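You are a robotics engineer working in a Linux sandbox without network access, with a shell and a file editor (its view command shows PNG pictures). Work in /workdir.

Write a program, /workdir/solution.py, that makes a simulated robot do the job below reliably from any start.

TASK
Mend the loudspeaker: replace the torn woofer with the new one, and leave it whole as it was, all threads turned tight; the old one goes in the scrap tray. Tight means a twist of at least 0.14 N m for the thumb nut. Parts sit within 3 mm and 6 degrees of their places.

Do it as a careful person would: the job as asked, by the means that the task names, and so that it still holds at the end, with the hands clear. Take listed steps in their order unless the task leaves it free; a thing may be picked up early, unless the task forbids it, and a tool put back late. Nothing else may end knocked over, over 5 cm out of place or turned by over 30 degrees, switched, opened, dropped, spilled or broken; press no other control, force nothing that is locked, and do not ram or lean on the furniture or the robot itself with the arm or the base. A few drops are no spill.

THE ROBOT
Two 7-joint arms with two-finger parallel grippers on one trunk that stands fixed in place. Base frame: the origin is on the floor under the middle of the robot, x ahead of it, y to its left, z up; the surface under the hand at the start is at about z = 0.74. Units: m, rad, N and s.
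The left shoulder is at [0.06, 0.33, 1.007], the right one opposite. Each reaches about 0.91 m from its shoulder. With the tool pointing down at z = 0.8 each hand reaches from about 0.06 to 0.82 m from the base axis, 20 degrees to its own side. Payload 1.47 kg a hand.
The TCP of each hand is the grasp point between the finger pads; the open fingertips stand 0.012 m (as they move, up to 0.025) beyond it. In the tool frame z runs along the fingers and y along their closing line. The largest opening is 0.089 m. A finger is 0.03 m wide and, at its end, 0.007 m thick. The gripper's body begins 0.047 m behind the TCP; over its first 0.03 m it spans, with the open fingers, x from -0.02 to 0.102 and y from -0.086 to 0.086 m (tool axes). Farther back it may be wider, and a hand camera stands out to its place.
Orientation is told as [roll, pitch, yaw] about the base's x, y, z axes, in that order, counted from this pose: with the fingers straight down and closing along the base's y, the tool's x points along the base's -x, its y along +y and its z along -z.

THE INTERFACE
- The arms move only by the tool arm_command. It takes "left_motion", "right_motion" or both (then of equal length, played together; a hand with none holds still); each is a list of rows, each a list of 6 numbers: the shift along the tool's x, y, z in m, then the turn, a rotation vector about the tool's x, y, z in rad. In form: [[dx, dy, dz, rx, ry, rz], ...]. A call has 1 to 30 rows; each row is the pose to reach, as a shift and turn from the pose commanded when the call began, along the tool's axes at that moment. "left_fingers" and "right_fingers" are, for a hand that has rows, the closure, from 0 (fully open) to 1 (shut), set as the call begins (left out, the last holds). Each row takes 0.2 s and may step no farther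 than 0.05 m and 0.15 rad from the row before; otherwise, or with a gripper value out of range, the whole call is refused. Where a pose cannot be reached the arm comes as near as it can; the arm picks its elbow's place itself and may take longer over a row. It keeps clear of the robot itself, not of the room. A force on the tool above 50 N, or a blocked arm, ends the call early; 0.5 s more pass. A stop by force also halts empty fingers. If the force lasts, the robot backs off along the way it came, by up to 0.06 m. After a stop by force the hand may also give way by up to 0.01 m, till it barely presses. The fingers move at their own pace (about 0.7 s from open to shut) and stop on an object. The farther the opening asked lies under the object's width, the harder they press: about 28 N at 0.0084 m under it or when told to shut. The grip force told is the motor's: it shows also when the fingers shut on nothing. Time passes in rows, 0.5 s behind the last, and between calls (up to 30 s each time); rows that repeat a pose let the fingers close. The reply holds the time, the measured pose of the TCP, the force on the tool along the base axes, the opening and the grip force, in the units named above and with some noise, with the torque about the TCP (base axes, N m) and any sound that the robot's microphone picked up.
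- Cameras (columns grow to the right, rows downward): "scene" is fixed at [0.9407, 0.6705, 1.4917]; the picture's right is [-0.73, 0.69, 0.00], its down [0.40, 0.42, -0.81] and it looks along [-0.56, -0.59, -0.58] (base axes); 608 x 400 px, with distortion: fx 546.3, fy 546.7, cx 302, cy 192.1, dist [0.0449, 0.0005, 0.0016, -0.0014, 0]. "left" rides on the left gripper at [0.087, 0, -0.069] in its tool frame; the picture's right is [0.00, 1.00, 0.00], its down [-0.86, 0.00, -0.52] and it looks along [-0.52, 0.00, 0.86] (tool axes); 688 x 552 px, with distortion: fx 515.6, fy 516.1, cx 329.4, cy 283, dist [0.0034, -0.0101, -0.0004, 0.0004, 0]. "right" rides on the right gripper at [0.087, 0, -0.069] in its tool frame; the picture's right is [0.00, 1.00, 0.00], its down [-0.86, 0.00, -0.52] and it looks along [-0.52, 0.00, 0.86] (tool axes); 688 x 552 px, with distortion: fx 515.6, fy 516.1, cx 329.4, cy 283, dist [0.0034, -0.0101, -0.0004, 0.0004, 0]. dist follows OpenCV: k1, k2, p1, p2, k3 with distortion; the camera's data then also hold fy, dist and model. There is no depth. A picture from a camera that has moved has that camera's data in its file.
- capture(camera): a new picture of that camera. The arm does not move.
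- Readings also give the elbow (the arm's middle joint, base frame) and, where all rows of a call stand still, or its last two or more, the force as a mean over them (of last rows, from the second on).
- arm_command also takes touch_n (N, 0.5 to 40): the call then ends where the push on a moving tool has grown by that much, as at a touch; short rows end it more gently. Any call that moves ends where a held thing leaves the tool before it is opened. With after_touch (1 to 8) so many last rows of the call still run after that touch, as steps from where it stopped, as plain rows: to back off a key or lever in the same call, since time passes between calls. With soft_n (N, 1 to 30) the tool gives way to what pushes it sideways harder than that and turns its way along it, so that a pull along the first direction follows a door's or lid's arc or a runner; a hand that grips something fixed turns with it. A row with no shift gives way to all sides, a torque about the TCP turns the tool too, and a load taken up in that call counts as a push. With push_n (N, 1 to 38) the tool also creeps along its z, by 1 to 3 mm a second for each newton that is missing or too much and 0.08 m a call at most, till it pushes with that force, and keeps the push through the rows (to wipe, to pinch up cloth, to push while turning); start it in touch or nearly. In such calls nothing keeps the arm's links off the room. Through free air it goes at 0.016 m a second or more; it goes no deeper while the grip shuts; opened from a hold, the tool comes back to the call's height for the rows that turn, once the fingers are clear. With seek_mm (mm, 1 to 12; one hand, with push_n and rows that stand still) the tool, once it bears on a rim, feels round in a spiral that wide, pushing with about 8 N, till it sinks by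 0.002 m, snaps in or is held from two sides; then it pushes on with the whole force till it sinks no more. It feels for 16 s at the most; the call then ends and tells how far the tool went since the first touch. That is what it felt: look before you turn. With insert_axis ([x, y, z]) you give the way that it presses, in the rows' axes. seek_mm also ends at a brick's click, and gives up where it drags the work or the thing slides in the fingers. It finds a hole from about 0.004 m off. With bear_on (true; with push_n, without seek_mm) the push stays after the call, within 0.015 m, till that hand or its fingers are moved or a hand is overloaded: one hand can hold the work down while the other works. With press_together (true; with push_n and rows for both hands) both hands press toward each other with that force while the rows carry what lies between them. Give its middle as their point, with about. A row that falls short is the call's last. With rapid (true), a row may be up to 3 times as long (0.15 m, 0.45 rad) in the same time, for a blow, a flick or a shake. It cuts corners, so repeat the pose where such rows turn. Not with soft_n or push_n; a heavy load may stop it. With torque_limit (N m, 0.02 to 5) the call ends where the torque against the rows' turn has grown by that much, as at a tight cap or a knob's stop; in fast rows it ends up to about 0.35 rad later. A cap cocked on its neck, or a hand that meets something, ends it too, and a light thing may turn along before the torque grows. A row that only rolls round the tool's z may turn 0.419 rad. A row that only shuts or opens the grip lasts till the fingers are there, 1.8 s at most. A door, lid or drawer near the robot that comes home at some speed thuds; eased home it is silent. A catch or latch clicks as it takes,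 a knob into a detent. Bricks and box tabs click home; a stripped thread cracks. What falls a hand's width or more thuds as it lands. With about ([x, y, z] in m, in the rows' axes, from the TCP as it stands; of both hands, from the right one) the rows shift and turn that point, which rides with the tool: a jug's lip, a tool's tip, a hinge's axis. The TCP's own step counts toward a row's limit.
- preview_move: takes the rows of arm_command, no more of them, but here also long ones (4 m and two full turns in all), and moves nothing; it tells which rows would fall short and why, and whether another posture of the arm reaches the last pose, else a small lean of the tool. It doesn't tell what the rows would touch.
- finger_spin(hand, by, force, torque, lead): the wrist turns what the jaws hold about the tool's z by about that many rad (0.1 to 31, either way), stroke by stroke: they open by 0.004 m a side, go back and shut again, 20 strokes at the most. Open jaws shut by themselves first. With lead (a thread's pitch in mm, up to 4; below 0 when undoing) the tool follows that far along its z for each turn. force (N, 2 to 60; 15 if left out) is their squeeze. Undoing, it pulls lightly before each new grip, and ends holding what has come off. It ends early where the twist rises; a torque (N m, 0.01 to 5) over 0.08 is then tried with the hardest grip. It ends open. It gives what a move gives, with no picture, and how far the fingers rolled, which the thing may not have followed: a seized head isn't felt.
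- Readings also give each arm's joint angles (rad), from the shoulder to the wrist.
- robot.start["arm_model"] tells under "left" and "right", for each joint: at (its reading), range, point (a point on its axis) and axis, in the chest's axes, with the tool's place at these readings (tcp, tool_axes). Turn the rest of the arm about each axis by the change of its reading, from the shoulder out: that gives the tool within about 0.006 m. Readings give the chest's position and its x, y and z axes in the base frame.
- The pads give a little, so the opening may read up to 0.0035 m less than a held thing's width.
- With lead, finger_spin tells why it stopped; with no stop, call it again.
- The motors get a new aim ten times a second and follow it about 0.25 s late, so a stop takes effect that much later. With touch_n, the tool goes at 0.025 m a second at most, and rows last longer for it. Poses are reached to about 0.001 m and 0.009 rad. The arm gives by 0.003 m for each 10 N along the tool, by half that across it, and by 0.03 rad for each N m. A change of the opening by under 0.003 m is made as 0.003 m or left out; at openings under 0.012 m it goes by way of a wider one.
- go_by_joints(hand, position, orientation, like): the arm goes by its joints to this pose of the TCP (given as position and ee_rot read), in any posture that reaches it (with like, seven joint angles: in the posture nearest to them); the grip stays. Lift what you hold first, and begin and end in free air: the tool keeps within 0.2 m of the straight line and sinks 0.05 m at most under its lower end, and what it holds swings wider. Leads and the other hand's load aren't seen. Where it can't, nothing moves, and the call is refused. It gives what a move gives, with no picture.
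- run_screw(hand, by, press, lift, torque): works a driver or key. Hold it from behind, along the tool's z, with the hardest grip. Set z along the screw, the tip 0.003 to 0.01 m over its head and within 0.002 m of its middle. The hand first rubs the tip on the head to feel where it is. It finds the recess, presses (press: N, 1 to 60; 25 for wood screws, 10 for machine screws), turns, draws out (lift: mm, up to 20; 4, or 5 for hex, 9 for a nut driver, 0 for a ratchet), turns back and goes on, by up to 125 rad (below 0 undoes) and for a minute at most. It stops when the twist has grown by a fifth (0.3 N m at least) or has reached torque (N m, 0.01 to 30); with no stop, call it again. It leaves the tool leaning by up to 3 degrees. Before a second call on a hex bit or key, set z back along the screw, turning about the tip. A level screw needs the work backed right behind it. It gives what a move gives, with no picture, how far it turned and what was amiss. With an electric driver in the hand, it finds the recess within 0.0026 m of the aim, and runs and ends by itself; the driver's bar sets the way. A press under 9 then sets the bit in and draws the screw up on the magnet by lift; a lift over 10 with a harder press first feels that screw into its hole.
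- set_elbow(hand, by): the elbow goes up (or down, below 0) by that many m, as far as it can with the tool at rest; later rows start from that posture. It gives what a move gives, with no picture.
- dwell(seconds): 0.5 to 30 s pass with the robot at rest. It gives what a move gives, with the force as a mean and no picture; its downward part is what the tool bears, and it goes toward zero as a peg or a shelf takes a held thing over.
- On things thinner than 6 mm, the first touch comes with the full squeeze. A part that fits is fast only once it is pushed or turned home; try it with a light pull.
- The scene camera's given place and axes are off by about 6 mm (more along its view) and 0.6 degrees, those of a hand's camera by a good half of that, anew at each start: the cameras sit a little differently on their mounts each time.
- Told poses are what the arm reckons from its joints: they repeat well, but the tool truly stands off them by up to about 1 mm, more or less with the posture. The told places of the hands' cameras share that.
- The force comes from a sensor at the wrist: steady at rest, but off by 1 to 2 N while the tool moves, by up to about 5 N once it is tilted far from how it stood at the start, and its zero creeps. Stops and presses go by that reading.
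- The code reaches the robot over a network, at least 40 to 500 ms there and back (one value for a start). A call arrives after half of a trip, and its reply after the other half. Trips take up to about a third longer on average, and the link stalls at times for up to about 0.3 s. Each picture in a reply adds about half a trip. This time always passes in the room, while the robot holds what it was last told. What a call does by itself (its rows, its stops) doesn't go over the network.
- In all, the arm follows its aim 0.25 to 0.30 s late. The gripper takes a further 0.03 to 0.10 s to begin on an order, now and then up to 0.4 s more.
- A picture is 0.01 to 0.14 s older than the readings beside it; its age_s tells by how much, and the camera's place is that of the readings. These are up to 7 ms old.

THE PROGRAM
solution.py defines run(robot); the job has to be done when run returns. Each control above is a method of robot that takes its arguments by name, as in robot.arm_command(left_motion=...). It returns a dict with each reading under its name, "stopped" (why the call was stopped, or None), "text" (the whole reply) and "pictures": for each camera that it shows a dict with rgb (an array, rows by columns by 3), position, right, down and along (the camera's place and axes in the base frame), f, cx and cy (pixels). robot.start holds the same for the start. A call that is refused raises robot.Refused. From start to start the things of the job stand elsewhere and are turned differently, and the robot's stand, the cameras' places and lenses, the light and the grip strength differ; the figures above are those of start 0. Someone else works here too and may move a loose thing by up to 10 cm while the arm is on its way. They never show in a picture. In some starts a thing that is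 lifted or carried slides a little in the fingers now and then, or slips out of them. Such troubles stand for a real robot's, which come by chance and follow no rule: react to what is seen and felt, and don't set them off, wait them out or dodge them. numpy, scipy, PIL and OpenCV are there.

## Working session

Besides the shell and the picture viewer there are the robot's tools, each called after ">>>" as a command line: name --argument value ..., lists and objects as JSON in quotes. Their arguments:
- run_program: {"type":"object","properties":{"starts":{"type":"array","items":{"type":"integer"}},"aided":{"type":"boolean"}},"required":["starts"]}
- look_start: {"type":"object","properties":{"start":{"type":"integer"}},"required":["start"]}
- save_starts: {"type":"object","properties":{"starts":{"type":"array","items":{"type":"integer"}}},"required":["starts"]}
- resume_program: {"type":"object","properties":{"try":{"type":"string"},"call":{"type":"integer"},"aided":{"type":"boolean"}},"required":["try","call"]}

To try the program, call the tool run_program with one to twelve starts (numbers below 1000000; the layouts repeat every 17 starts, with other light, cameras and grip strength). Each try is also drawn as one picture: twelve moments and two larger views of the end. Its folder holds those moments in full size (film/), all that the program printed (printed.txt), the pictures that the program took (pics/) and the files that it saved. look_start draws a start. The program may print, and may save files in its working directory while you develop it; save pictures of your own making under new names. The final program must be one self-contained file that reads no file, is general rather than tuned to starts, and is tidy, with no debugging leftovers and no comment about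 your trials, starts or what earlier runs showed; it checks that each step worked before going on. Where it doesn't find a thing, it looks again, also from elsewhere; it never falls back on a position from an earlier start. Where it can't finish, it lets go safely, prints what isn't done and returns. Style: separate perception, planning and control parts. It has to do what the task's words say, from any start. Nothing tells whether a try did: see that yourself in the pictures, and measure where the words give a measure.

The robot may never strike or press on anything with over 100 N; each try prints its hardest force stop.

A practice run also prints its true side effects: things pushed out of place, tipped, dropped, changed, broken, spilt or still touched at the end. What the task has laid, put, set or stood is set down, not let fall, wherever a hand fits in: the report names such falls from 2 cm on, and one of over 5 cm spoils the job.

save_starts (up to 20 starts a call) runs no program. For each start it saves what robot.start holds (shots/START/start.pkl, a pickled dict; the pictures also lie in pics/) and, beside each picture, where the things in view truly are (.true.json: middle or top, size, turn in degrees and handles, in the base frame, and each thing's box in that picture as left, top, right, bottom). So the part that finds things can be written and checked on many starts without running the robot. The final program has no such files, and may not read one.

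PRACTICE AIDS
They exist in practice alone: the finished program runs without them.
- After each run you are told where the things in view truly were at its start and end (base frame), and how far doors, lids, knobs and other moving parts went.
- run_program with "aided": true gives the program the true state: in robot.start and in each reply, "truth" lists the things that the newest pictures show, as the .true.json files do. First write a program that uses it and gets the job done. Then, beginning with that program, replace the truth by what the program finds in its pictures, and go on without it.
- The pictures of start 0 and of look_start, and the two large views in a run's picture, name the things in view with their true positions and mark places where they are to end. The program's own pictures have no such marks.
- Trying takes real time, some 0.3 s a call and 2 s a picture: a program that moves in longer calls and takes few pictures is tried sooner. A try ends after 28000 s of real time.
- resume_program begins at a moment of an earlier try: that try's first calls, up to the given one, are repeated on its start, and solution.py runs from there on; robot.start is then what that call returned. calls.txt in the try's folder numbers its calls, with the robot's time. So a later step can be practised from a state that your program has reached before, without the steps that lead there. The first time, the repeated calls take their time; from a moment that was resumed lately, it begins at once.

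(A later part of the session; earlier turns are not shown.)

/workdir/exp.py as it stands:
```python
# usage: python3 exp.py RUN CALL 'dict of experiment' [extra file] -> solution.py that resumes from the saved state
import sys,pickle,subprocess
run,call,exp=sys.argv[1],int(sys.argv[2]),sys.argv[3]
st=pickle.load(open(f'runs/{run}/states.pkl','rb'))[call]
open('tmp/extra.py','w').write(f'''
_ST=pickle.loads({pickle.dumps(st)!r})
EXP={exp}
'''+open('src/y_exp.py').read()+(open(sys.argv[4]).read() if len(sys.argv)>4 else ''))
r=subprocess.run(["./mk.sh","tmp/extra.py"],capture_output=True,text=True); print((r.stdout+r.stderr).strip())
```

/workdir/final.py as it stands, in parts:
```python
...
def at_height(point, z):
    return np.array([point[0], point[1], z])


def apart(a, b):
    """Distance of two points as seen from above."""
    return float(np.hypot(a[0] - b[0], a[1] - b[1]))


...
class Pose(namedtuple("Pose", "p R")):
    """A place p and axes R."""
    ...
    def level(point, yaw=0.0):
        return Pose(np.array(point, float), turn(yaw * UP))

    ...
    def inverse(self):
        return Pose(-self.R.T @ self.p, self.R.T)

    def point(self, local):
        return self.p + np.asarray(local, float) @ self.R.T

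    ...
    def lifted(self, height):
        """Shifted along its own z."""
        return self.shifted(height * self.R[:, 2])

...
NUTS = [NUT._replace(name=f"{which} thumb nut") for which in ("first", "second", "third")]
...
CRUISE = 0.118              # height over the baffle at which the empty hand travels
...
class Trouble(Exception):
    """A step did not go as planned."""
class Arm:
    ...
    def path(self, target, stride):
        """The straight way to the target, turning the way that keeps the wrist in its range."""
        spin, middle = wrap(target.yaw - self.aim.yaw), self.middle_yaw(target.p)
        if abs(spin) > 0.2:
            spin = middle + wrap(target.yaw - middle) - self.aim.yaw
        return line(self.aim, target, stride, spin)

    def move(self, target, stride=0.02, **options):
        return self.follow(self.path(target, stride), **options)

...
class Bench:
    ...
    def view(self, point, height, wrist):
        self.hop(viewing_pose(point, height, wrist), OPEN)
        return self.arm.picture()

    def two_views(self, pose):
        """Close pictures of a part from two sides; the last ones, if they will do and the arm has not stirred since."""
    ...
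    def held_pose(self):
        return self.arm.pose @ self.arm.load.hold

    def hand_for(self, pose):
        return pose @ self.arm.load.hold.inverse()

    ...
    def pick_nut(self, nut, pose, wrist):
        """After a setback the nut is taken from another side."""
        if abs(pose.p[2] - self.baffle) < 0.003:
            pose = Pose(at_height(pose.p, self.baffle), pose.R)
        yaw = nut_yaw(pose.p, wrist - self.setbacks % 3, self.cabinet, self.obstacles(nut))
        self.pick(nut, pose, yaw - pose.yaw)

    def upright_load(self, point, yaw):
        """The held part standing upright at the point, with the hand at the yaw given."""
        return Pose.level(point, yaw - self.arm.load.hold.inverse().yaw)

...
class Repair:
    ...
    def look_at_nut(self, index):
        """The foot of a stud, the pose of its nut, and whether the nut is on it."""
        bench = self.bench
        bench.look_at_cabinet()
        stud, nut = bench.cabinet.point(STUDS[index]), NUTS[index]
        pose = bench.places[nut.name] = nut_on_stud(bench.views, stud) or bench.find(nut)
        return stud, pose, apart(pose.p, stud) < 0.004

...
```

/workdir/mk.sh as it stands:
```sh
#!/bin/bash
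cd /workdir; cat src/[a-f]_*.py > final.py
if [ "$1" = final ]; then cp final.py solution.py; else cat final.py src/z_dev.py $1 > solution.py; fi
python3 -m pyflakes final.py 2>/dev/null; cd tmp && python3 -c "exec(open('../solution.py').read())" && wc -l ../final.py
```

View /workdir/runs/036_start314/film.png

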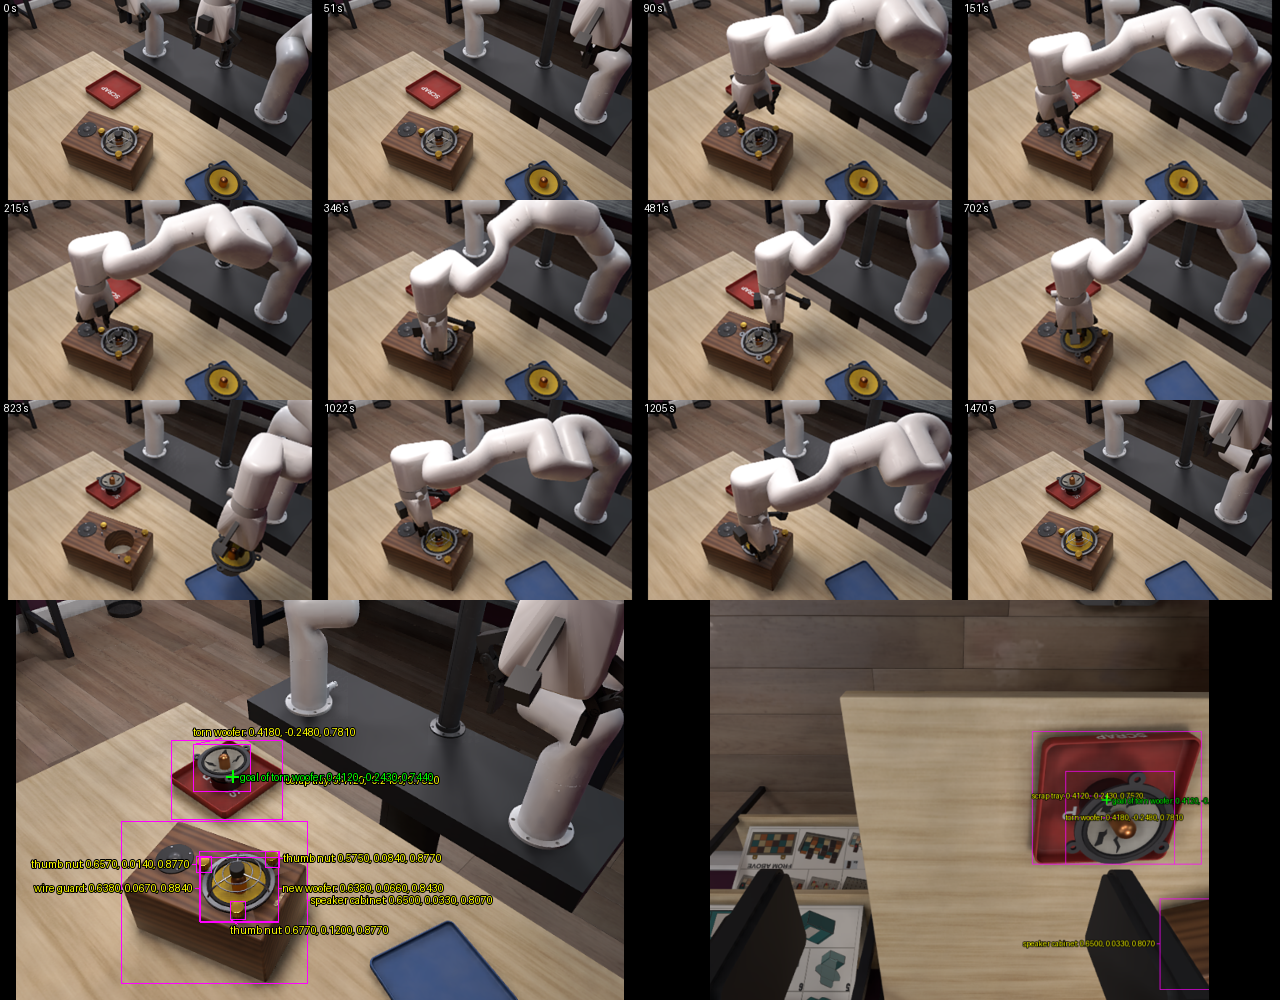

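```bash
cd /workdir && python3 - <<'EOF'
import cv2,numpy as np
N=['149','151','385','393','397','401','408','417','419','421','423','427','431','438','442','448']
ims=[]
for n in N:
    im=cv2.resize(cv2.imread(f'runs/036_start314/pics/{n}_left.png'),None,fx=0.58,fy=0.58,interpolation=cv2.INTER_AREA); cv2.putText(im,n,(5,22),0,0.7,(0,255,0),2); ims.append(im)
cv2.imwrite('tmp/m.png',np.vstack([np.hstack(ims[i:i+4]) for i in range(0,16,4)]))
EOF
sed -n 105,125p runs/036_start314/calls.txt | tr '\n' ';'; echo; sed -n 340,372p runs/036_start314/calls.txt | tr '\n' ';'
```

```text
105 220.7 s arm_command;106 222.0 s arm_command;107 223.2 s arm_command;108 226.1 s arm_command;109 227.0 s arm_command;110 227.8 s arm_command;111 228.7 s arm_command;112 229.6 s arm_command;113 231.3 s arm_command;114 232.4 s arm_command;115 235.1 s arm_command;116 236.6 s arm_command;117 237.5 s arm_command;118 239.8 s arm_command;119 241.1 s arm_command;120 242.8 s arm_command;121 244.8 s arm_command;122 245.0 s capture;123 249.6 s arm_command;124 249.8 s capture;125 260.6 s arm_command;
340 679.8 s capture;341 680.8 s arm_command;342 682.9 s arm_command;343 683.8 s arm_command;344 684.6 s arm_command;345 685.5 s arm_command;346 686.4 s arm_command;347 687.5 s arm_command;348 687.6 s capture;349 689.5 s arm_command;350 691.5 s arm_command;351 695.2 s arm_command;352 695.3 s capture;353 697.9 s arm_command;354 702.3 s arm_command;355 702.5 s capture;356 704.7 s arm_command;357 715.9 s arm_command;358 717.3 s arm_command;359 721.0 s arm_command;360 726.0 s arm_command;361 727.1 s arm_command;362 727.2 s capture;363 730.2 s arm_command;364 732.6 s arm_command;365 735.0 s arm_command;366 736.1 s arm_command;367 737.4 s arm_command;368 740.0 s arm_command;369 742.9 s arm_command;370 743.0 s capture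;371 747.6 s arm_command;372 747.7 s capture;
```

View /workdir/tmp/m.png

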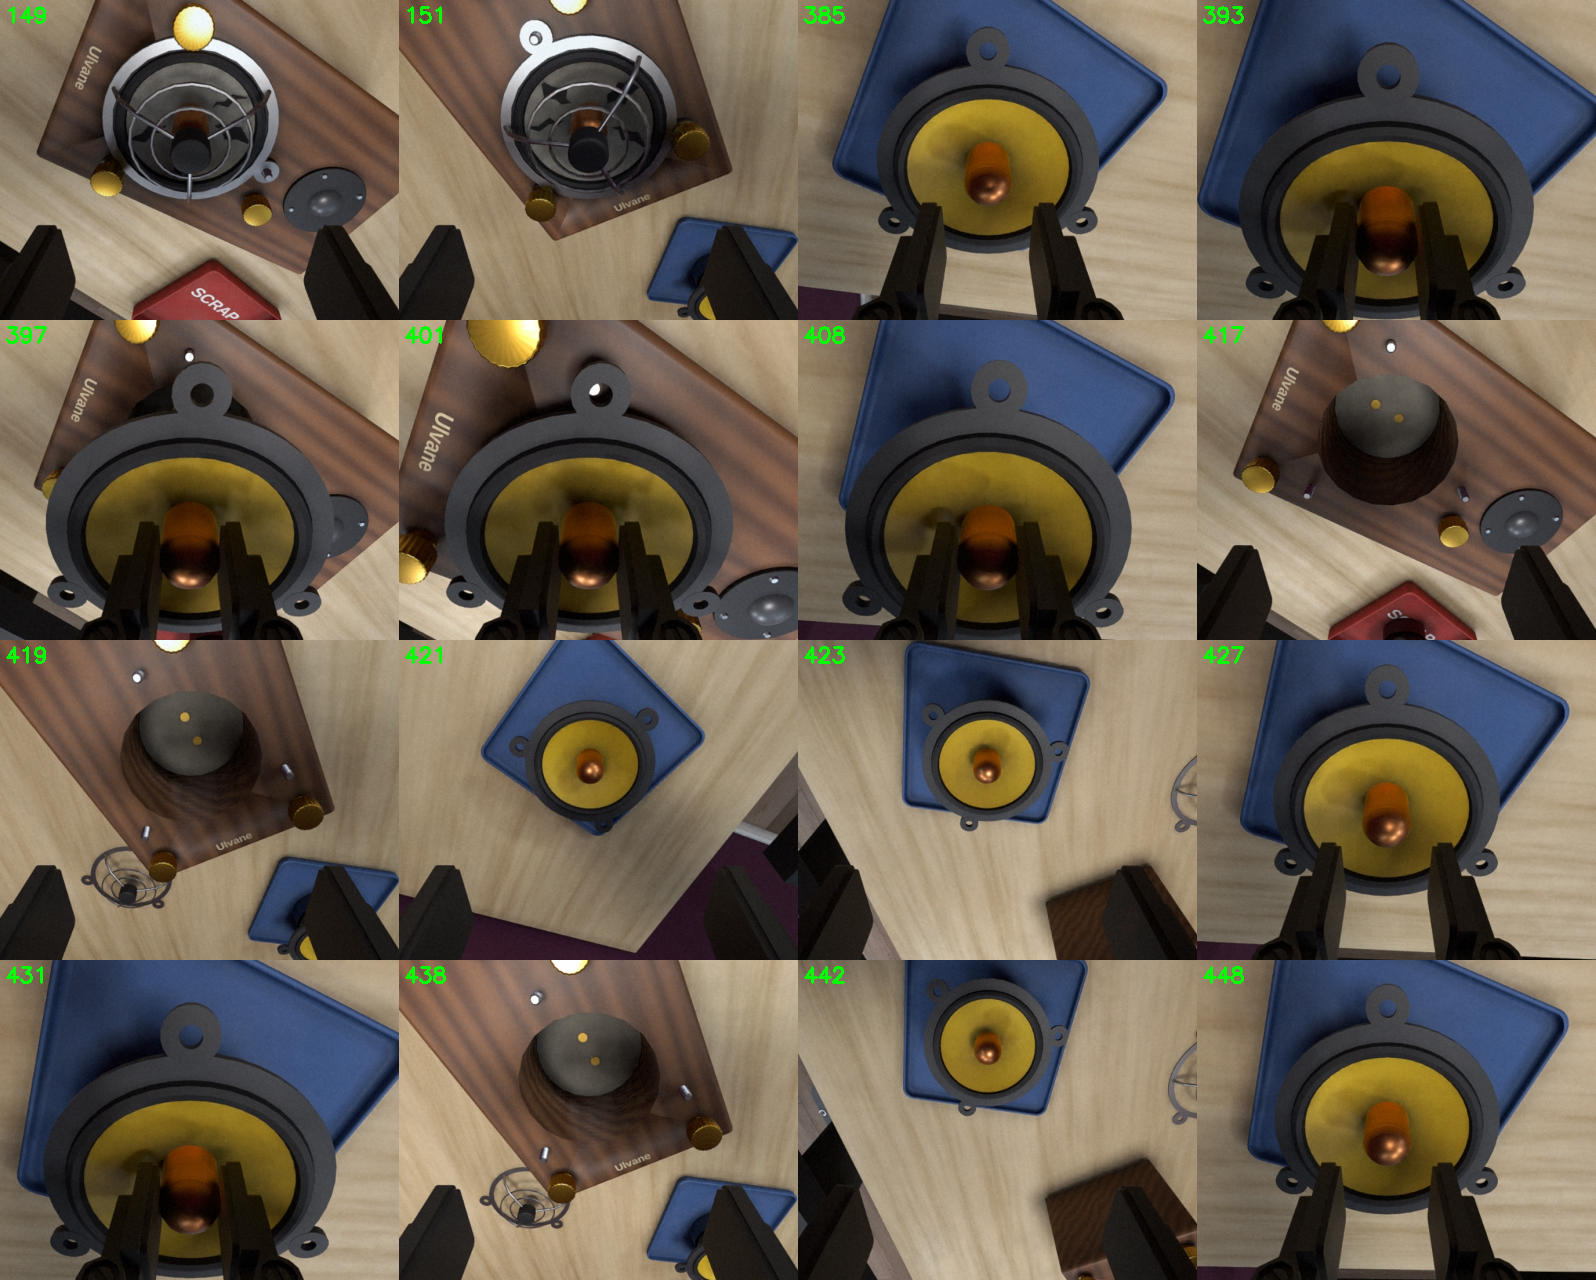

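>>> run_program --starts '[408,409,410,411,412,413,414,415,416,417,418,419]' --aided false

```text
start 408: the program ran to its end; ended at 1244 s after 674 calls; force stops 0; side effects: none; picture: runs/037_start408/film.png
truly, at the start (base frame, m): speaker cabinet middle [0.627, 0.128, 0.807], turned -78.0 degrees; new woofer middle [0.425, 0.396, 0.781], turned -119.0 degrees; wire guard middle [0.62, 0.162, 0.884], turned -78.0 degrees; thumb nut middle [0.632, 0.108, 0.877], turned -78.0 degrees; thumb nut middle [0.664, 0.211, 0.877], turned -78.0 degrees; thumb nut middle [0.559, 0.188, 0.877], turned -78.0 degrees; torn woofer middle [0.62, 0.162, 0.843], turned -78.0 degrees; scrap tray top [0.516, -0.178, 0.744], turned -69.0 degrees; scrap tray middle [0.516, -0.178, 0.752], turned -69.0 degrees
truly, at the end (base frame, m): speaker cabinet middle [0.627, 0.129, 0.807], turned -77.0 degrees; new woofer middle [0.62, 0.163, 0.843], turned -77.0 degrees; wire guard middle [0.62, 0.163, 0.884], turned -77.0 degrees; thumb nut middle [0.632, 0.109, 0.877], turned -34.0 degrees; thumb nut middle [0.664, 0.212, 0.877], turned -86.0 degrees; thumb nut middle [0.559, 0.188, 0.877], turned -29.0 degrees; torn woofer middle [0.513, -0.176, 0.781], turned -170.0 degrees; scrap tray top [0.516, -0.178, 0.744], turned -69.0 degrees
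The loudspeaker is mended and the torn woofer is in the scrap tray.

start 409: the program ran to its end; ended at 1319 s after 689 calls; force stops 0; side effects: none; picture: runs/037_start409/film.png
truly, at the start (base frame, m): speaker cabinet middle [0.493, 0.058, 0.807], turned -127.0 degrees; new woofer middle [0.429, 0.358, 0.781], turned -93.0 degrees; wire guard middle [0.514, 0.086, 0.884], turned -127.0 degrees; thumb nut middle [0.481, 0.042, 0.877], turned -127.0 degrees; thumb nut middle [0.581, 0.084, 0.877], turned -127.0 degrees; thumb nut middle [0.494, 0.149, 0.877], turned -127.0 degrees; torn woofer middle [0.514, 0.086, 0.843], turned -127.0 degrees; scrap tray top [0.413, -0.266, 0.744], turned -78.0 degrees; scrap tray middle [0.413, -0.266, 0.752], turned -78.0 degrees
truly, at the end (base frame, m): speaker cabinet middle [0.493, 0.058, 0.807], turned -127.0 degrees; new woofer middle [0.514, 0.086, 0.843], turned -127.0 degrees; wire guard middle [0.515, 0.087, 0.884], turned -127.0 degrees; thumb nut middle [0.481, 0.042, 0.877], turned -95.0 degrees; thumb nut middle [0.58, 0.084, 0.877], turned -160.0 degrees; thumb nut middle [0.494, 0.149, 0.877], turned -88.0 degrees; torn woofer middle [0.405, -0.267, 0.781], turned 180.0 degrees; scrap tray top [0.413, -0.266, 0.744], turned -78.0 degrees; scrap tray middle [0.413, -0.266, 0.752], turned -78.0 degrees
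The loudspeaker is mended and the torn woofer is in the scrap tray.

start 410: the program ran to its end; ended at 1464 s after 724 calls; force stops 0; side effects: none; picture: runs/037_start410/film.png
truly, at the start (base frame, m): speaker cabinet middle [0.527, 0.183, 0.807], turned -103.0 degrees; new woofer middle [0.572, 0.431, 0.781], turned -90.0 degrees; wire guard middle [0.535, 0.217, 0.884], turned -103.0 degrees; thumb nut middle [0.522, 0.163, 0.877], turned -103.0 degrees; thumb nut middle [0.596, 0.242, 0.877], turned -103.0 degrees; thumb nut middle [0.491, 0.267, 0.877], turned -103.0 degrees; torn woofer middle [0.535, 0.217, 0.843], turned -103.0 degrees; scrap tray top [0.542, -0.094, 0.744], turned -79.0 degrees; blue spares tray middle [0.572, 0.439, 0.746], turned -90.0 degrees
truly, at the end (base frame, m): speaker cabinet middle [0.527, 0.183, 0.807], turned -103.0 degrees; new woofer middle [0.534, 0.217, 0.843], turned -104.0 degrees; wire guard middle [0.535, 0.218, 0.884], turned -103.0 degrees; thumb nut middle [0.522, 0.163, 0.877], turned -30.0 degrees; thumb nut middle [0.596, 0.242, 0.877], turned -143.0 degrees; thumb nut middle [0.491, 0.267, 0.877], turned -23.0 degrees; torn woofer middle [0.536, -0.095, 0.781], turned -160.0 degrees; scrap tray top [0.542, -0.094, 0.744], turned -79.0 degrees
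The loudspeaker is mended and the torn woofer is in the scrap tray.

start 411: the program ran to its end; ended at 1252 s after 660 calls; force stops 0; side effects: none; picture: runs/037_start411/film.png
truly, at the start (base frame, m): speaker cabinet middle [0.561, 0.077, 0.807], turned -79.0 degrees; new woofer middle [0.525, 0.35, 0.781], turned -111.0 degrees; wire guard middle [0.555, 0.111, 0.884], turned -79.0 degrees; thumb nut middle [0.565, 0.057, 0.877], turned -79.0 degrees; thumb nut middle [0.601, 0.159, 0.877], turned -79.0 degrees; thumb nut middle [0.494, 0.139, 0.877], turned -79.0 degrees; torn woofer middle [0.555, 0.111, 0.843], turned -79.0 degrees; scrap tray top [0.566, -0.199, 0.744], turned -83.0 degrees; blue spares tray middle [0.528, 0.356, 0.746], turned -111.0 degrees; scrap tray middle [0.566, -0.199, 0.752], turned -83.0 degrees
truly, at the end (base frame, m): speaker cabinet middle [0.561, 0.077, 0.807], turned -79.0 degrees; new woofer middle [0.555, 0.112, 0.843], turned -79.0 degrees; wire guard middle [0.555, 0.112, 0.884], turned -79.0 degrees; thumb nut middle [0.565, 0.057, 0.877], turned 61.0 degrees; thumb nut middle [0.601, 0.159, 0.877], turned -82.0 degrees; thumb nut middle [0.495, 0.139, 0.877], turned -37.0 degrees; torn woofer middle [0.573, -0.203, 0.781], turned -45.0 degrees; scrap tray top [0.566, -0.199, 0.744], turned -83.0 degrees
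The loudspeaker is mended and the torn woofer is in the scrap tray.

start 412: the program ran to its end; ended at 1230 s after 676 calls; force stops 0; side effects: none; picture: runs/037_start412/film.png
truly, at the start (base frame, m): speaker cabinet middle [0.506, 0.171, 0.807], turned -113.0 degrees; new woofer middle [0.507, 0.42, 0.781], turned -96.0 degrees; wire guard middle [0.52, 0.203, 0.884], turned -113.0 degrees; thumb nut middle [0.498, 0.152, 0.877], turned -113.0 degrees; thumb nut middle [0.585, 0.217, 0.877], turned -113.0 degrees; thumb nut middle [0.485, 0.26, 0.877], turned -113.0 degrees; torn woofer middle [0.52, 0.203, 0.843], turned -113.0 degrees; scrap tray top [0.541, -0.144, 0.744], turned -113.0 degrees; scrap tray middle [0.541, -0.144, 0.752], turned -113.0 degrees; blue spares tray middle [0.507, 0.427, 0.746], turned -96.0 degrees
truly, at the end (base frame, m): speaker cabinet middle [0.506, 0.171, 0.807], turned -113.0 degrees; new woofer middle [0.519, 0.204, 0.843], turned -113.0 degrees; wire guard middle [0.519, 0.204, 0.884], turned -113.0 degrees; thumb nut middle [0.498, 0.152, 0.877], turned -7.0 degrees; thumb nut middle [0.584, 0.218, 0.877], turned -162.0 degrees; thumb nut middle [0.484, 0.26, 0.877], turned -90.0 degrees; torn woofer middle [0.536, -0.144, 0.781], turned -165.0 degrees; scrap tray top [0.541, -0.144, 0.744], turned -113.0 degrees
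The loudspeaker is mended and the torn woofer is in the scrap tray.

start 413: the program ran to its end; ended at 1419 s after 760 calls; force stops 0; side effects: none; picture: runs/037_start413/film.png
truly, at the start (base frame, m): speaker cabinet middle [0.61, 0.088, 0.807], turned -76.0 degrees; new woofer middle [0.428, 0.401, 0.781], turned -74.0 degrees; wire guard middle [0.601, 0.122, 0.884], turned -76.0 degrees; thumb nut middle [0.614, 0.068, 0.877], turned -76.0 degrees; thumb nut middle [0.645, 0.172, 0.877], turned -76.0 degrees; thumb nut middle [0.54, 0.147, 0.877], turned -76.0 degrees; torn woofer middle [0.601, 0.122, 0.843], turned -76.0 degrees; scrap tray top [0.392, -0.197, 0.744], turned -128.0 degrees; scrap tray middle [0.392, -0.197, 0.752], turned -128.0 degrees
truly, at the end (base frame, m): speaker cabinet middle [0.609, 0.088, 0.807], turned -76.0 degrees; new woofer middle [0.601, 0.123, 0.843], turned -76.0 degrees; wire guard middle [0.604, 0.135, 0.884], turned 44.0 degrees; thumb nut middle [0.614, 0.069, 0.877], turned 139.0 degrees; thumb nut middle [0.644, 0.173, 0.877], turned -94.0 degrees; thumb nut middle [0.539, 0.147, 0.877], turned -31.0 degrees; torn woofer middle [0.397, -0.203, 0.781], turned -60.0 degrees
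Trouble: the guard slipped out of the fingers.
Trouble: the arm was stopped in row 1 (left hand): the held thing left the tool; the commanded pose is now the measured one.
The loudspeaker is mended and the torn woofer is in the scrap tray.

start 414: the program ran to its end; ended at 1227 s after 678 calls; force stops 0; side effects: none; picture: runs/037_start414/film.png
truly, at the start (base frame, m): speaker cabinet middle [0.545, 0.107, 0.807], turned -140.0 degrees; new woofer middle [0.523, 0.39, 0.781], turned -119.0 degrees; wire guard middle [0.572, 0.129, 0.884], turned -140.0 degrees; thumb nut middle [0.529, 0.094, 0.877], turned -140.0 degrees; thumb nut middle [0.636, 0.112, 0.877], turned -140.0 degrees; thumb nut middle [0.567, 0.195, 0.877], turned -140.0 degrees; torn woofer middle [0.572, 0.129, 0.843], turned -140.0 degrees; scrap tray top [0.458, -0.178, 0.744], turned -94.0 degrees; blue spares tray middle [0.526, 0.397, 0.746], turned -119.0 degrees; scrap tray middle [0.458, -0.178, 0.752], turned -94.0 degrees
truly, at the end (base frame, m): speaker cabinet middle [0.545, 0.107, 0.807], turned -140.0 degrees; new woofer middle [0.572, 0.13, 0.843], turned -140.0 degrees; wire guard middle [0.573, 0.13, 0.884], turned -140.0 degrees; thumb nut middle [0.53, 0.094, 0.877], turned 24.0 degrees; thumb nut middle [0.636, 0.112, 0.877], turned -80.0 degrees; thumb nut middle [0.567, 0.196, 0.877], turned 62.0 degrees; torn woofer middle [0.452, -0.177, 0.781], turned -171.0 degrees
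The loudspeaker is mended and the torn woofer is in the scrap tray.

start 415: the program ran to its end; ended at 1265 s after 690 calls; force stops 0; side effects: none; picture: runs/037_start415/film.png
truly, at the start (base frame, m): speaker cabinet middle [0.605, 0.163, 0.807], turned -116.0 degrees; new woofer middle [0.325, 0.321, 0.781], turned -83.0 degrees; wire guard middle [0.62, 0.194, 0.884], turned -116.0 degrees; thumb nut middle [0.596, 0.145, 0.877], turned -116.0 degrees; thumb nut middle [0.686, 0.205, 0.877], turned -116.0 degrees; thumb nut middle [0.588, 0.253, 0.877], turned -116.0 degrees; torn woofer middle [0.62, 0.194, 0.843], turned -116.0 degrees; scrap tray top [0.341, -0.163, 0.744], turned -63.0 degrees; scrap tray middle [0.341, -0.163, 0.752], turned -63.0 degrees; blue spares tray middle [0.324, 0.328, 0.746], turned -83.0 degrees
truly, at the end (base frame, m): speaker cabinet middle [0.605, 0.163, 0.807], turned -116.0 degrees; new woofer middle [0.62, 0.195, 0.843], turned -117.0 degrees; wire guard middle [0.621, 0.195, 0.884], turned -116.0 degrees; thumb nut middle [0.596, 0.145, 0.877], turned -27.0 degrees; thumb nut middle [0.686, 0.205, 0.877], turned -169.0 degrees; thumb nut middle [0.588, 0.253, 0.877], turned -73.0 degrees; torn woofer middle [0.332, -0.161, 0.781], turned 180.0 degrees
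The loudspeaker is mended and the torn woofer is in the scrap tray.

start 416: the program ran to its end; ended at 1535 s after 715 calls; force stops 0; side effects: none; picture: runs/037_start416/film.png
truly, at the start (base frame, m): speaker cabinet middle [0.65, 0.033, 0.807], turned -71.0 degrees; new woofer middle [0.489, 0.369, 0.781], turned -109.0 degrees; wire guard middle [0.639, 0.065, 0.884], turned -71.0 degrees; thumb nut middle [0.657, 0.013, 0.877], turned -71.0 degrees; thumb nut middle [0.677, 0.12, 0.877], turned -71.0 degrees; thumb nut middle [0.575, 0.084, 0.877], turned -71.0 degrees; torn woofer middle [0.639, 0.065, 0.843], turned -71.0 degrees; scrap tray top [0.412, -0.244, 0.744], turned -87.0 degrees; scrap tray middle [0.412, -0.244, 0.752], turned -87.0 degrees
truly, at the end (base frame, m): speaker cabinet middle [0.65, 0.033, 0.807], turned -71.0 degrees; new woofer middle [0.639, 0.066, 0.843], turned -71.0 degrees; wire guard middle [0.638, 0.066, 0.884], turned -71.0 degrees; thumb nut middle [0.657, 0.013, 0.877], turned 63.0 degrees; thumb nut middle [0.677, 0.12, 0.877], turned 153.0 degrees; thumb nut middle [0.575, 0.084, 0.877], turned -111.0 degrees; torn woofer middle [0.417, -0.25, 0.781], turned -60.0 degrees; scrap tray middle [0.412, -0.244, 0.752], turned -87.0 degrees
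The loudspeaker is mended and the torn woofer is in the scrap tray.

start 417: the program ran to its end; ended at 1527 s after 703 calls; force stops 0; side effects: none; picture: runs/037_start417/film.png
truly, at the start (base frame, m): speaker cabinet middle [0.479, 0.065, 0.807], turned -115.0 degrees; new woofer middle [0.441, 0.366, 0.781], turned -85.0 degrees; wire guard middle [0.493, 0.097, 0.884], turned -115.0 degrees; thumb nut middle [0.47, 0.047, 0.877], turned -115.0 degrees; thumb nut middle [0.559, 0.109, 0.877], turned -115.0 degrees; thumb nut middle [0.461, 0.154, 0.877], turned -115.0 degrees; torn woofer middle [0.493, 0.097, 0.843], turned -115.0 degrees; scrap tray top [0.425, -0.256, 0.744], turned -85.0 degrees; scrap tray middle [0.425, -0.256, 0.752], turned -85.0 degrees
truly, at the end (base frame, m): speaker cabinet middle [0.478, 0.066, 0.807], turned -114.0 degrees; new woofer middle [0.492, 0.098, 0.843], turned -115.0 degrees; wire guard middle [0.492, 0.098, 0.884], turned -114.0 degrees; thumb nut middle [0.469, 0.047, 0.877], turned 104.0 degrees; thumb nut middle [0.557, 0.11, 0.877], turned 158.0 degrees; thumb nut middle [0.459, 0.155, 0.877], turned 41.0 degrees; torn woofer middle [0.419, -0.255, 0.781], turned 179.0 degrees; scrap tray top [0.425, -0.256, 0.744], turned -85.0 degrees; scrap tray middle [0.425, -0.256, 0.752], turned -85.0 degrees
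The loudspeaker is mended and the torn woofer is in the scrap tray.

start 418: the program ran to its end; ended at 1335 s after 708 calls; force stops 0; side effects: none; picture: runs/037_start418/film.png
truly, at the start (base frame, m): speaker cabinet middle [0.376, 0.075, 0.807], turned -60.0 degrees; new woofer middle [0.355, 0.341, 0.781], turned -102.0 degrees; wire guard middle [0.359, 0.105, 0.884], turned -60.0 degrees; thumb nut middle [0.386, 0.057, 0.877], turned -60.0 degrees; thumb nut middle [0.387, 0.165, 0.877], turned -60.0 degrees; thumb nut middle [0.293, 0.112, 0.877], turned -60.0 degrees; torn woofer middle [0.359, 0.105, 0.843], turned -60.0 degrees; scrap tray top [0.364, -0.213, 0.744], turned -87.0 degrees; scrap tray middle [0.364, -0.213, 0.752], turned -87.0 degrees; blue spares tray middle [0.357, 0.348, 0.746], turned -102.0 degrees
truly, at the end (base frame, m): speaker cabinet middle [0.376, 0.075, 0.807], turned -61.0 degrees; new woofer middle [0.358, 0.105, 0.843], turned -61.0 degrees; wire guard middle [0.358, 0.106, 0.884], turned -60.0 degrees; thumb nut middle [0.386, 0.057, 0.877], turned -46.0 degrees; thumb nut middle [0.387, 0.165, 0.877], turned 49.0 degrees; thumb nut middle [0.293, 0.112, 0.877], turned 36.0 degrees; torn woofer middle [0.367, -0.219, 0.781], turned -60.0 degrees; scrap tray middle [0.364, -0.213, 0.752], turned -87.0 degrees
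The loudspeaker is mended and the torn woofer is in the scrap tray.

start 419: the program ran to its end; ended at 1278 s after 700 calls; force stops 0; side effects: none; picture: runs/037_start419/film.png
truly, at the start (base frame, m): speaker cabinet middle [0.593, 0.15, 0.807], turned -108.0 degrees; new woofer middle [0.522, 0.446, 0.781], turned -99.0 degrees; wire guard middle [0.604, 0.183, 0.884], turned -108.0 degrees; thumb nut middle [0.587, 0.131, 0.877], turned -108.0 degrees; thumb nut middle [0.667, 0.203, 0.877], turned -108.0 degrees; thumb nut middle [0.565, 0.237, 0.877], turned -108.0 degrees; torn woofer middle [0.604, 0.183, 0.843], turned -108.0 degrees; scrap tray top [0.558, -0.137, 0.744], turned -86.0 degrees; scrap tray middle [0.558, -0.137, 0.752], turned -86.0 degrees; blue spares tray middle [0.523, 0.453, 0.746], turned -99.0 degrees
truly, at the end (base frame, m): speaker cabinet middle [0.592, 0.151, 0.807], turned -108.0 degrees; new woofer middle [0.603, 0.184, 0.843], turned -108.0 degrees; wire guard middle [0.603, 0.184, 0.884], turned -108.0 degrees; thumb nut middle [0.586, 0.131, 0.877], turned -112.0 degrees; thumb nut middle [0.666, 0.204, 0.877], turned -153.0 degrees; thumb nut middle [0.563, 0.237, 0.877], turned 177.0 degrees; torn woofer middle [0.553, -0.137, 0.781], turned -165.0 degrees; scrap tray top [0.558, -0.137, 0.744], turned -86.0 degrees
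Trouble: the guard is no longer where it was.
The loudspeaker is mended and the torn woofer is in the scrap tray.
```

```bash
cd /workdir && python3 - <<'EOF'
import glob,cv2,numpy as np,os
L=[l.split() for l in open('runs/037_start413/calls.txt')]
caps=[l for l in L if l[3]=='capture']
fs=sorted(glob.glob('runs/037_start413/pics/*.png'))[3:]
print(len(caps),len(fs))
print(' '.join(f"{os.path.basename(f)[:3]}:{c[0]}@{float(c[1]):.0f}" for f,c in zip(fs,caps)))
ims=[]
for f in fs[22:78]:
    im=cv2.resize(cv2.imread(f),(200,160),interpolation=cv2.INTER_AREA); cv2.putText(im,os.path.basename(f)[:3],(3,16),0,0.55,(0,255,0),2); ims.append(im)
cv2.imwrite('tmp/m.png',np.vstack([np.hstack(ims[i:i+8]) for i in range(0,56,8)]))
EOF
```

```text
95 95
005:4@7 008:6@16 011:8@26 013:10@30 016:12@33 018:14@36 026:20@49 029:22@60 031:24@64 034:26@68 037:28@75 040:30@80 043:32@86 045:34@90 158:131@247 161:133@252 234:199@371 236:201@375 310:270@495 312:272@500 316:275@512 318:277@514 320:279@519 323:282@527 332:291@536 340:298@545 342:300@549 344:302@556 347:304@570 349:306@575 351:308@583 353:310@587 355:312@591 357:314@596 361:317@602 367:323@608 373:329@621 380:336@633 383:338@637 385:340@643 387:342@647 389:344@653 391:346@658 395:350@667 402:356@673 406:360@680 408:362@684 418:372@697 420:374@702 423:376@711 425:378@716 427:380@720 429:382@723 431:384@727 447:399@758 449:401@762 451:403@768 453:405@772 455:407@777 458:409@790 460:411@795 463:414@803 487:437@865 489:439@870 491:441@876 494:443@880 498:447@890 502:451@895 506:455@901 508:457@903 515:464@912 517:466@917 521:469@929 526:474@934 531:479@940 539:487@952 541:489@956 607:553@1060 609:555@1064 613:559@1080 617:563@1084 623:568@1090 638:583@1114 640:585@1118 711:654@1229 713:656@1234 717:660@1250 722:665@1255 727:670@1260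 740:682@1275 742:684@1280 810:751@1387 812:753@1392 816:757@1406 819:759@1411
```

View /workdir/tmp/m.png

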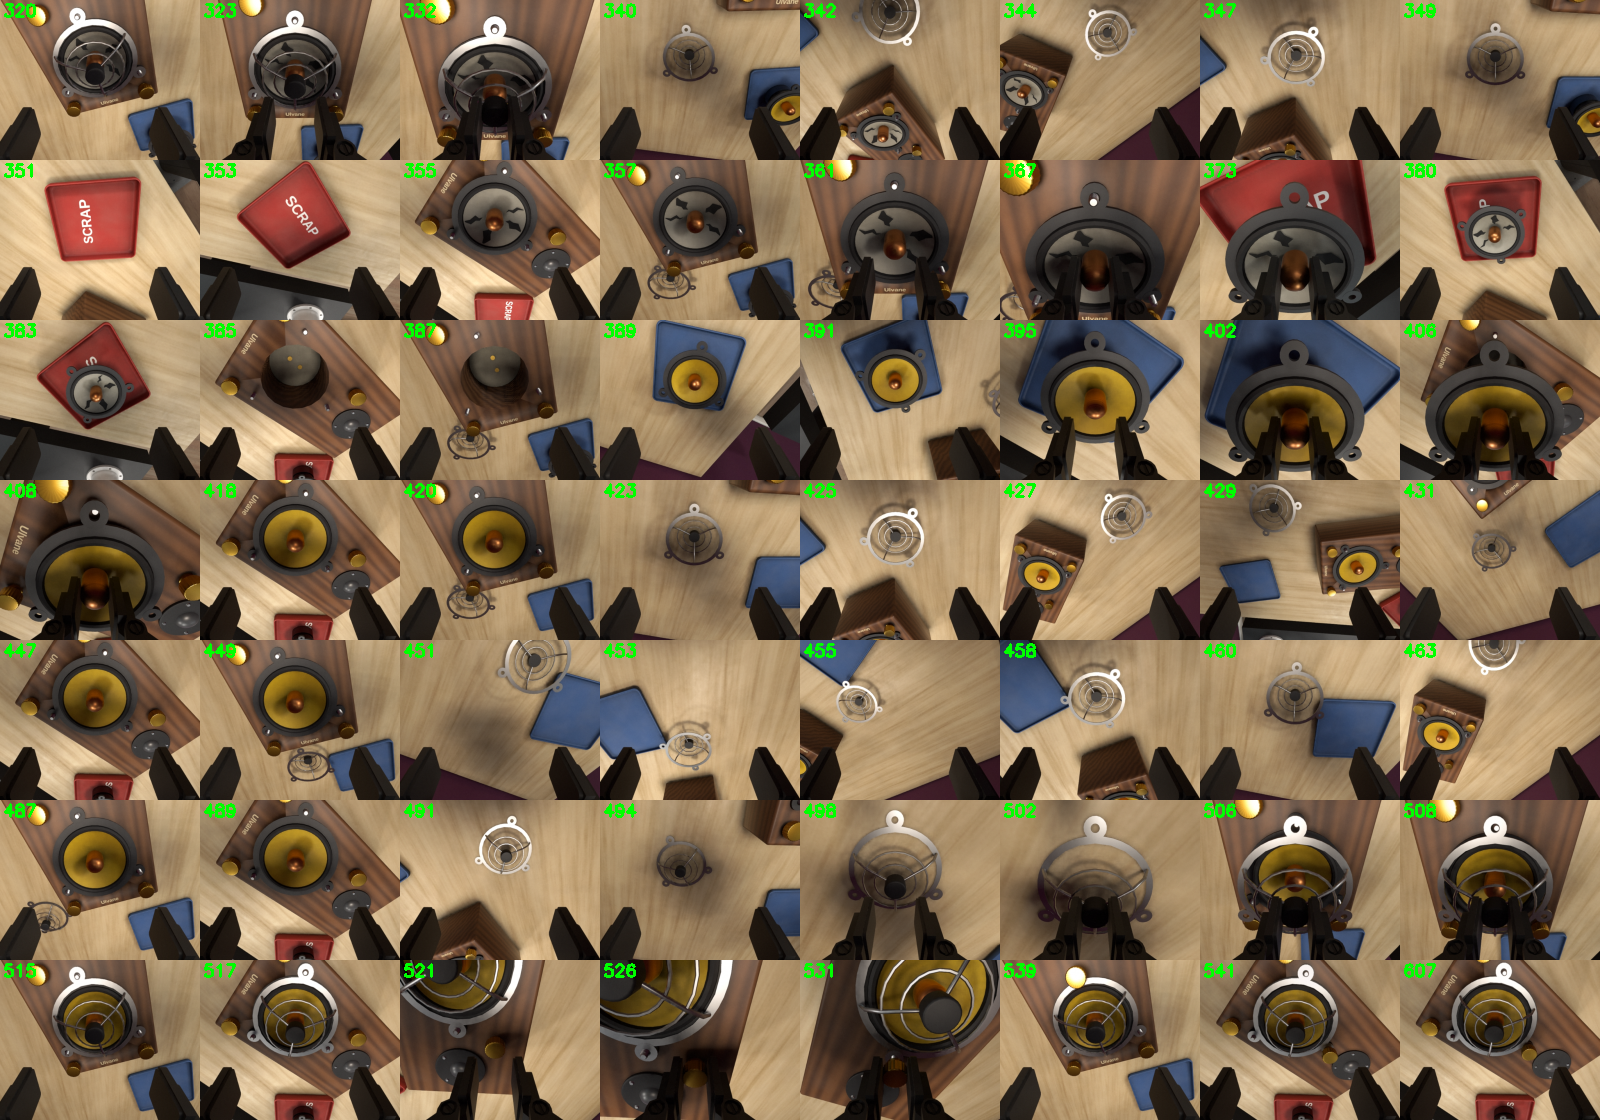

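```bash
cd /workdir && cat > tmp/nd.py <<'EOF'

def before(r):
    b=r.bench; arm=b.arm; nut=NUTS[0]
    rng=np.random.default_rng(1)
    for k,(h,shut) in enumerate([(0.018,0),(0.035,0),(0.018,1),(0.035,1),(0.035,1),(0.035,0),(0.035,1),(0.018,1),(0.035,1)]):
        stud,pose,on=r.look_at_nut(0)
        b.pick_nut(nut,pose,1.0)
        a=b.cabinet.point([0.085,0.05,h]); c=b.cabinet.point([0.13,0.05,h]); 
        if k%2: a,c=c,a
        yaw=arm.aim.yaw
        arm.move(b.hand_for(Pose(at_height(b.held_pose().p,a[2]),b.held_pose().R)))
        arm.move(b.hand_for(b.upright_load(a,yaw)),stride=0.005)
        t=b.hand_for(b.upright_load(c,yaw+0.5*shut)); arm.load=None
        arm.move(t,stride=0.005,opening=0.0245)
        arm.move(arm.aim.lifted(0.03)); 
        b.places[nut.name]=Pose.level(at_height((a+c)/2,b.baffle))
        b.view(b.places[nut.name].p,CRUISE,0.0)
        ts=_S['truth'].get('thumb nut',[]); t=min(ts,key=lambda t:apart(t['centre'],(a+c)/2))
        print(h,shut,b.cabinet.inverse().point(t['centre']).round(3),t['tilt'])
        if t['tilt']>10:
            b.two_views(b.places[nut.name]); break
    raise Trouble('end of test')
EOF
python3 exp.py 032_start64 126 "dict(steps=1)" tmp/nd.py
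```

```text
1610 ../final.py
```

>>> resume_program --try "032_start64" --call 126 --aided true

```text
start 64: the program ran to its end; ended at 282 s after 16 calls; force stops 0; side effects: none; picture: runs/038_start64/film.png
truly, at the start (base frame, m): speaker cabinet middle [0.613, 0.03, 0.807], turned -84.0 degrees; new woofer middle [0.538, 0.304, 0.781], turned -64.0 degrees; wire guard middle [0.609, 0.065, 0.884], turned -84.0 degrees; thumb nut middle [0.615, 0.01, 0.877], turned -84.0 degrees; thumb nut middle [0.658, 0.109, 0.877], turned -84.0 degrees; thumb nut middle [0.551, 0.097, 0.877], turned -84.0 degrees; torn woofer middle [0.609, 0.065, 0.843], turned -84.0 degrees; scrap tray top [0.646, -0.276, 0.744], turned -105.0 degrees; blue spares tray middle [0.535, 0.31, 0.746], turned -64.0 degrees
truly, at the end (base frame, m): speaker cabinet middle [0.612, 0.03, 0.807], turned -84.0 degrees; new woofer middle [0.538, 0.304, 0.781], turned -64.0 degrees; wire guard middle [0.609, 0.065, 0.884], turned -84.0 degrees; thumb nut middle [0.668, -0.008, 0.871], turned 132.0 degrees; thumb nut middle [0.658, 0.109, 0.877], turned -84.0 degrees; thumb nut middle [0.551, 0.097, 0.877], turned -84.0 degrees; torn woofer middle [0.609, 0.065, 0.843], turned -84.0 degrees; scrap tray top [0.646, -0.276, 0.744], turned -105.0 degrees; scrap tray middle [0.646, -0.276, 0.752], turned -105.0 degrees; blue spares tray middle [0.535, 0.31, 0.746], turned -64.0 degrees
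STOPPED a pose was out of reach
```

```bash
cd /workdir && sed -i 's/\[0.085,0.05,h\]/[0.085,-0.052,h]/; s/\[0.13,0.05,h\]/[0.125,-0.055,h]/' tmp/nd.py && python3 - <<'EOF'
s=open('/workdir/tmp/nd.py').read()
s=s.replace("        a=b.cabinet.point","        if k==0: arm.move(arm.aim.lifted(0.022)); arm.move(b.hand_for(b.upright_load(b.cabinet.point([0.095,-0.05,0.038]),arm.aim.yaw)))\n        a=b.cabinet.point",1)
open('/workdir/tmp/nd.py','w').write(s)
EOF
python3 exp.py 032_start64 126 "dict(steps=1)" tmp/nd.py
```

```text
1610 ../final.py
```

>>> resume_program --try "032_start64" --call 126 --aided true

```text
start 64: the program ran to its end; ended at 650 s after 237 calls; force stops 0; side effects: none; picture: runs/039_start64/film.png
truly, at the start (base frame, m): speaker cabinet middle [0.613, 0.03, 0.807], turned -84.0 degrees; new woofer middle [0.538, 0.304, 0.781], turned -64.0 degrees; wire guard middle [0.609, 0.065, 0.884], turned -84.0 degrees; thumb nut middle [0.615, 0.01, 0.877], turned -84.0 degrees; thumb nut middle [0.658, 0.109, 0.877], turned -84.0 degrees; thumb nut middle [0.551, 0.097, 0.877], turned -84.0 degrees; torn woofer middle [0.609, 0.065, 0.843], turned -84.0 degrees; scrap tray top [0.646, -0.276, 0.744], turned -105.0 degrees; blue spares tray middle [0.535, 0.31, 0.746], turned -64.0 degrees
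truly, at the end (base frame, m): speaker cabinet middle [0.612, 0.03, 0.807], turned -84.0 degrees; new woofer middle [0.538, 0.304, 0.781], turned -64.0 degrees; wire guard middle [0.609, 0.065, 0.884], turned -84.0 degrees; thumb nut middle [0.565, -0.021, 0.871], turned 127.0 degrees; thumb nut middle [0.658, 0.109, 0.877], turned -84.0 degrees; thumb nut middle [0.551, 0.097, 0.877], turned -84.0 degrees; torn woofer middle [0.609, 0.065, 0.843], turned -84.0 degrees; scrap tray top [0.646, -0.276, 0.744], turned -105.0 degrees; scrap tray middle [0.646, -0.276, 0.752], turned -105.0 degrees; blue spares tray middle [0.535, 0.31, 0.746], turned -64.0 degrees
0.018 0 [ 0.085 -0.052  0.01 ] 0
0.035 0 [ 0.125 -0.056  0.01 ] 0
0.018 1 [ 0.087 -0.052  0.01 ] 0
0.035 1 [ 0.124 -0.056  0.01 ] 0
0.035 1 [ 0.086 -0.052  0.01 ] 0
0.035 0 [ 0.125 -0.055  0.01 ] 0
0.035 1 [ 0.086 -0.052  0.01 ] 0
0.018 1 [ 0.125 -0.055  0.01 ] 0
0.035 1 [ 0.088 -0.053  0.01 ] 0
STOPPED end of test
```

```bash
cd /workdir && ./mk.sh final && cmp solution.py bak/final_1150.py && cmp solution.py runs/037_start419/solution.py && echo same
```

```text
1610 ../final.py
same
```

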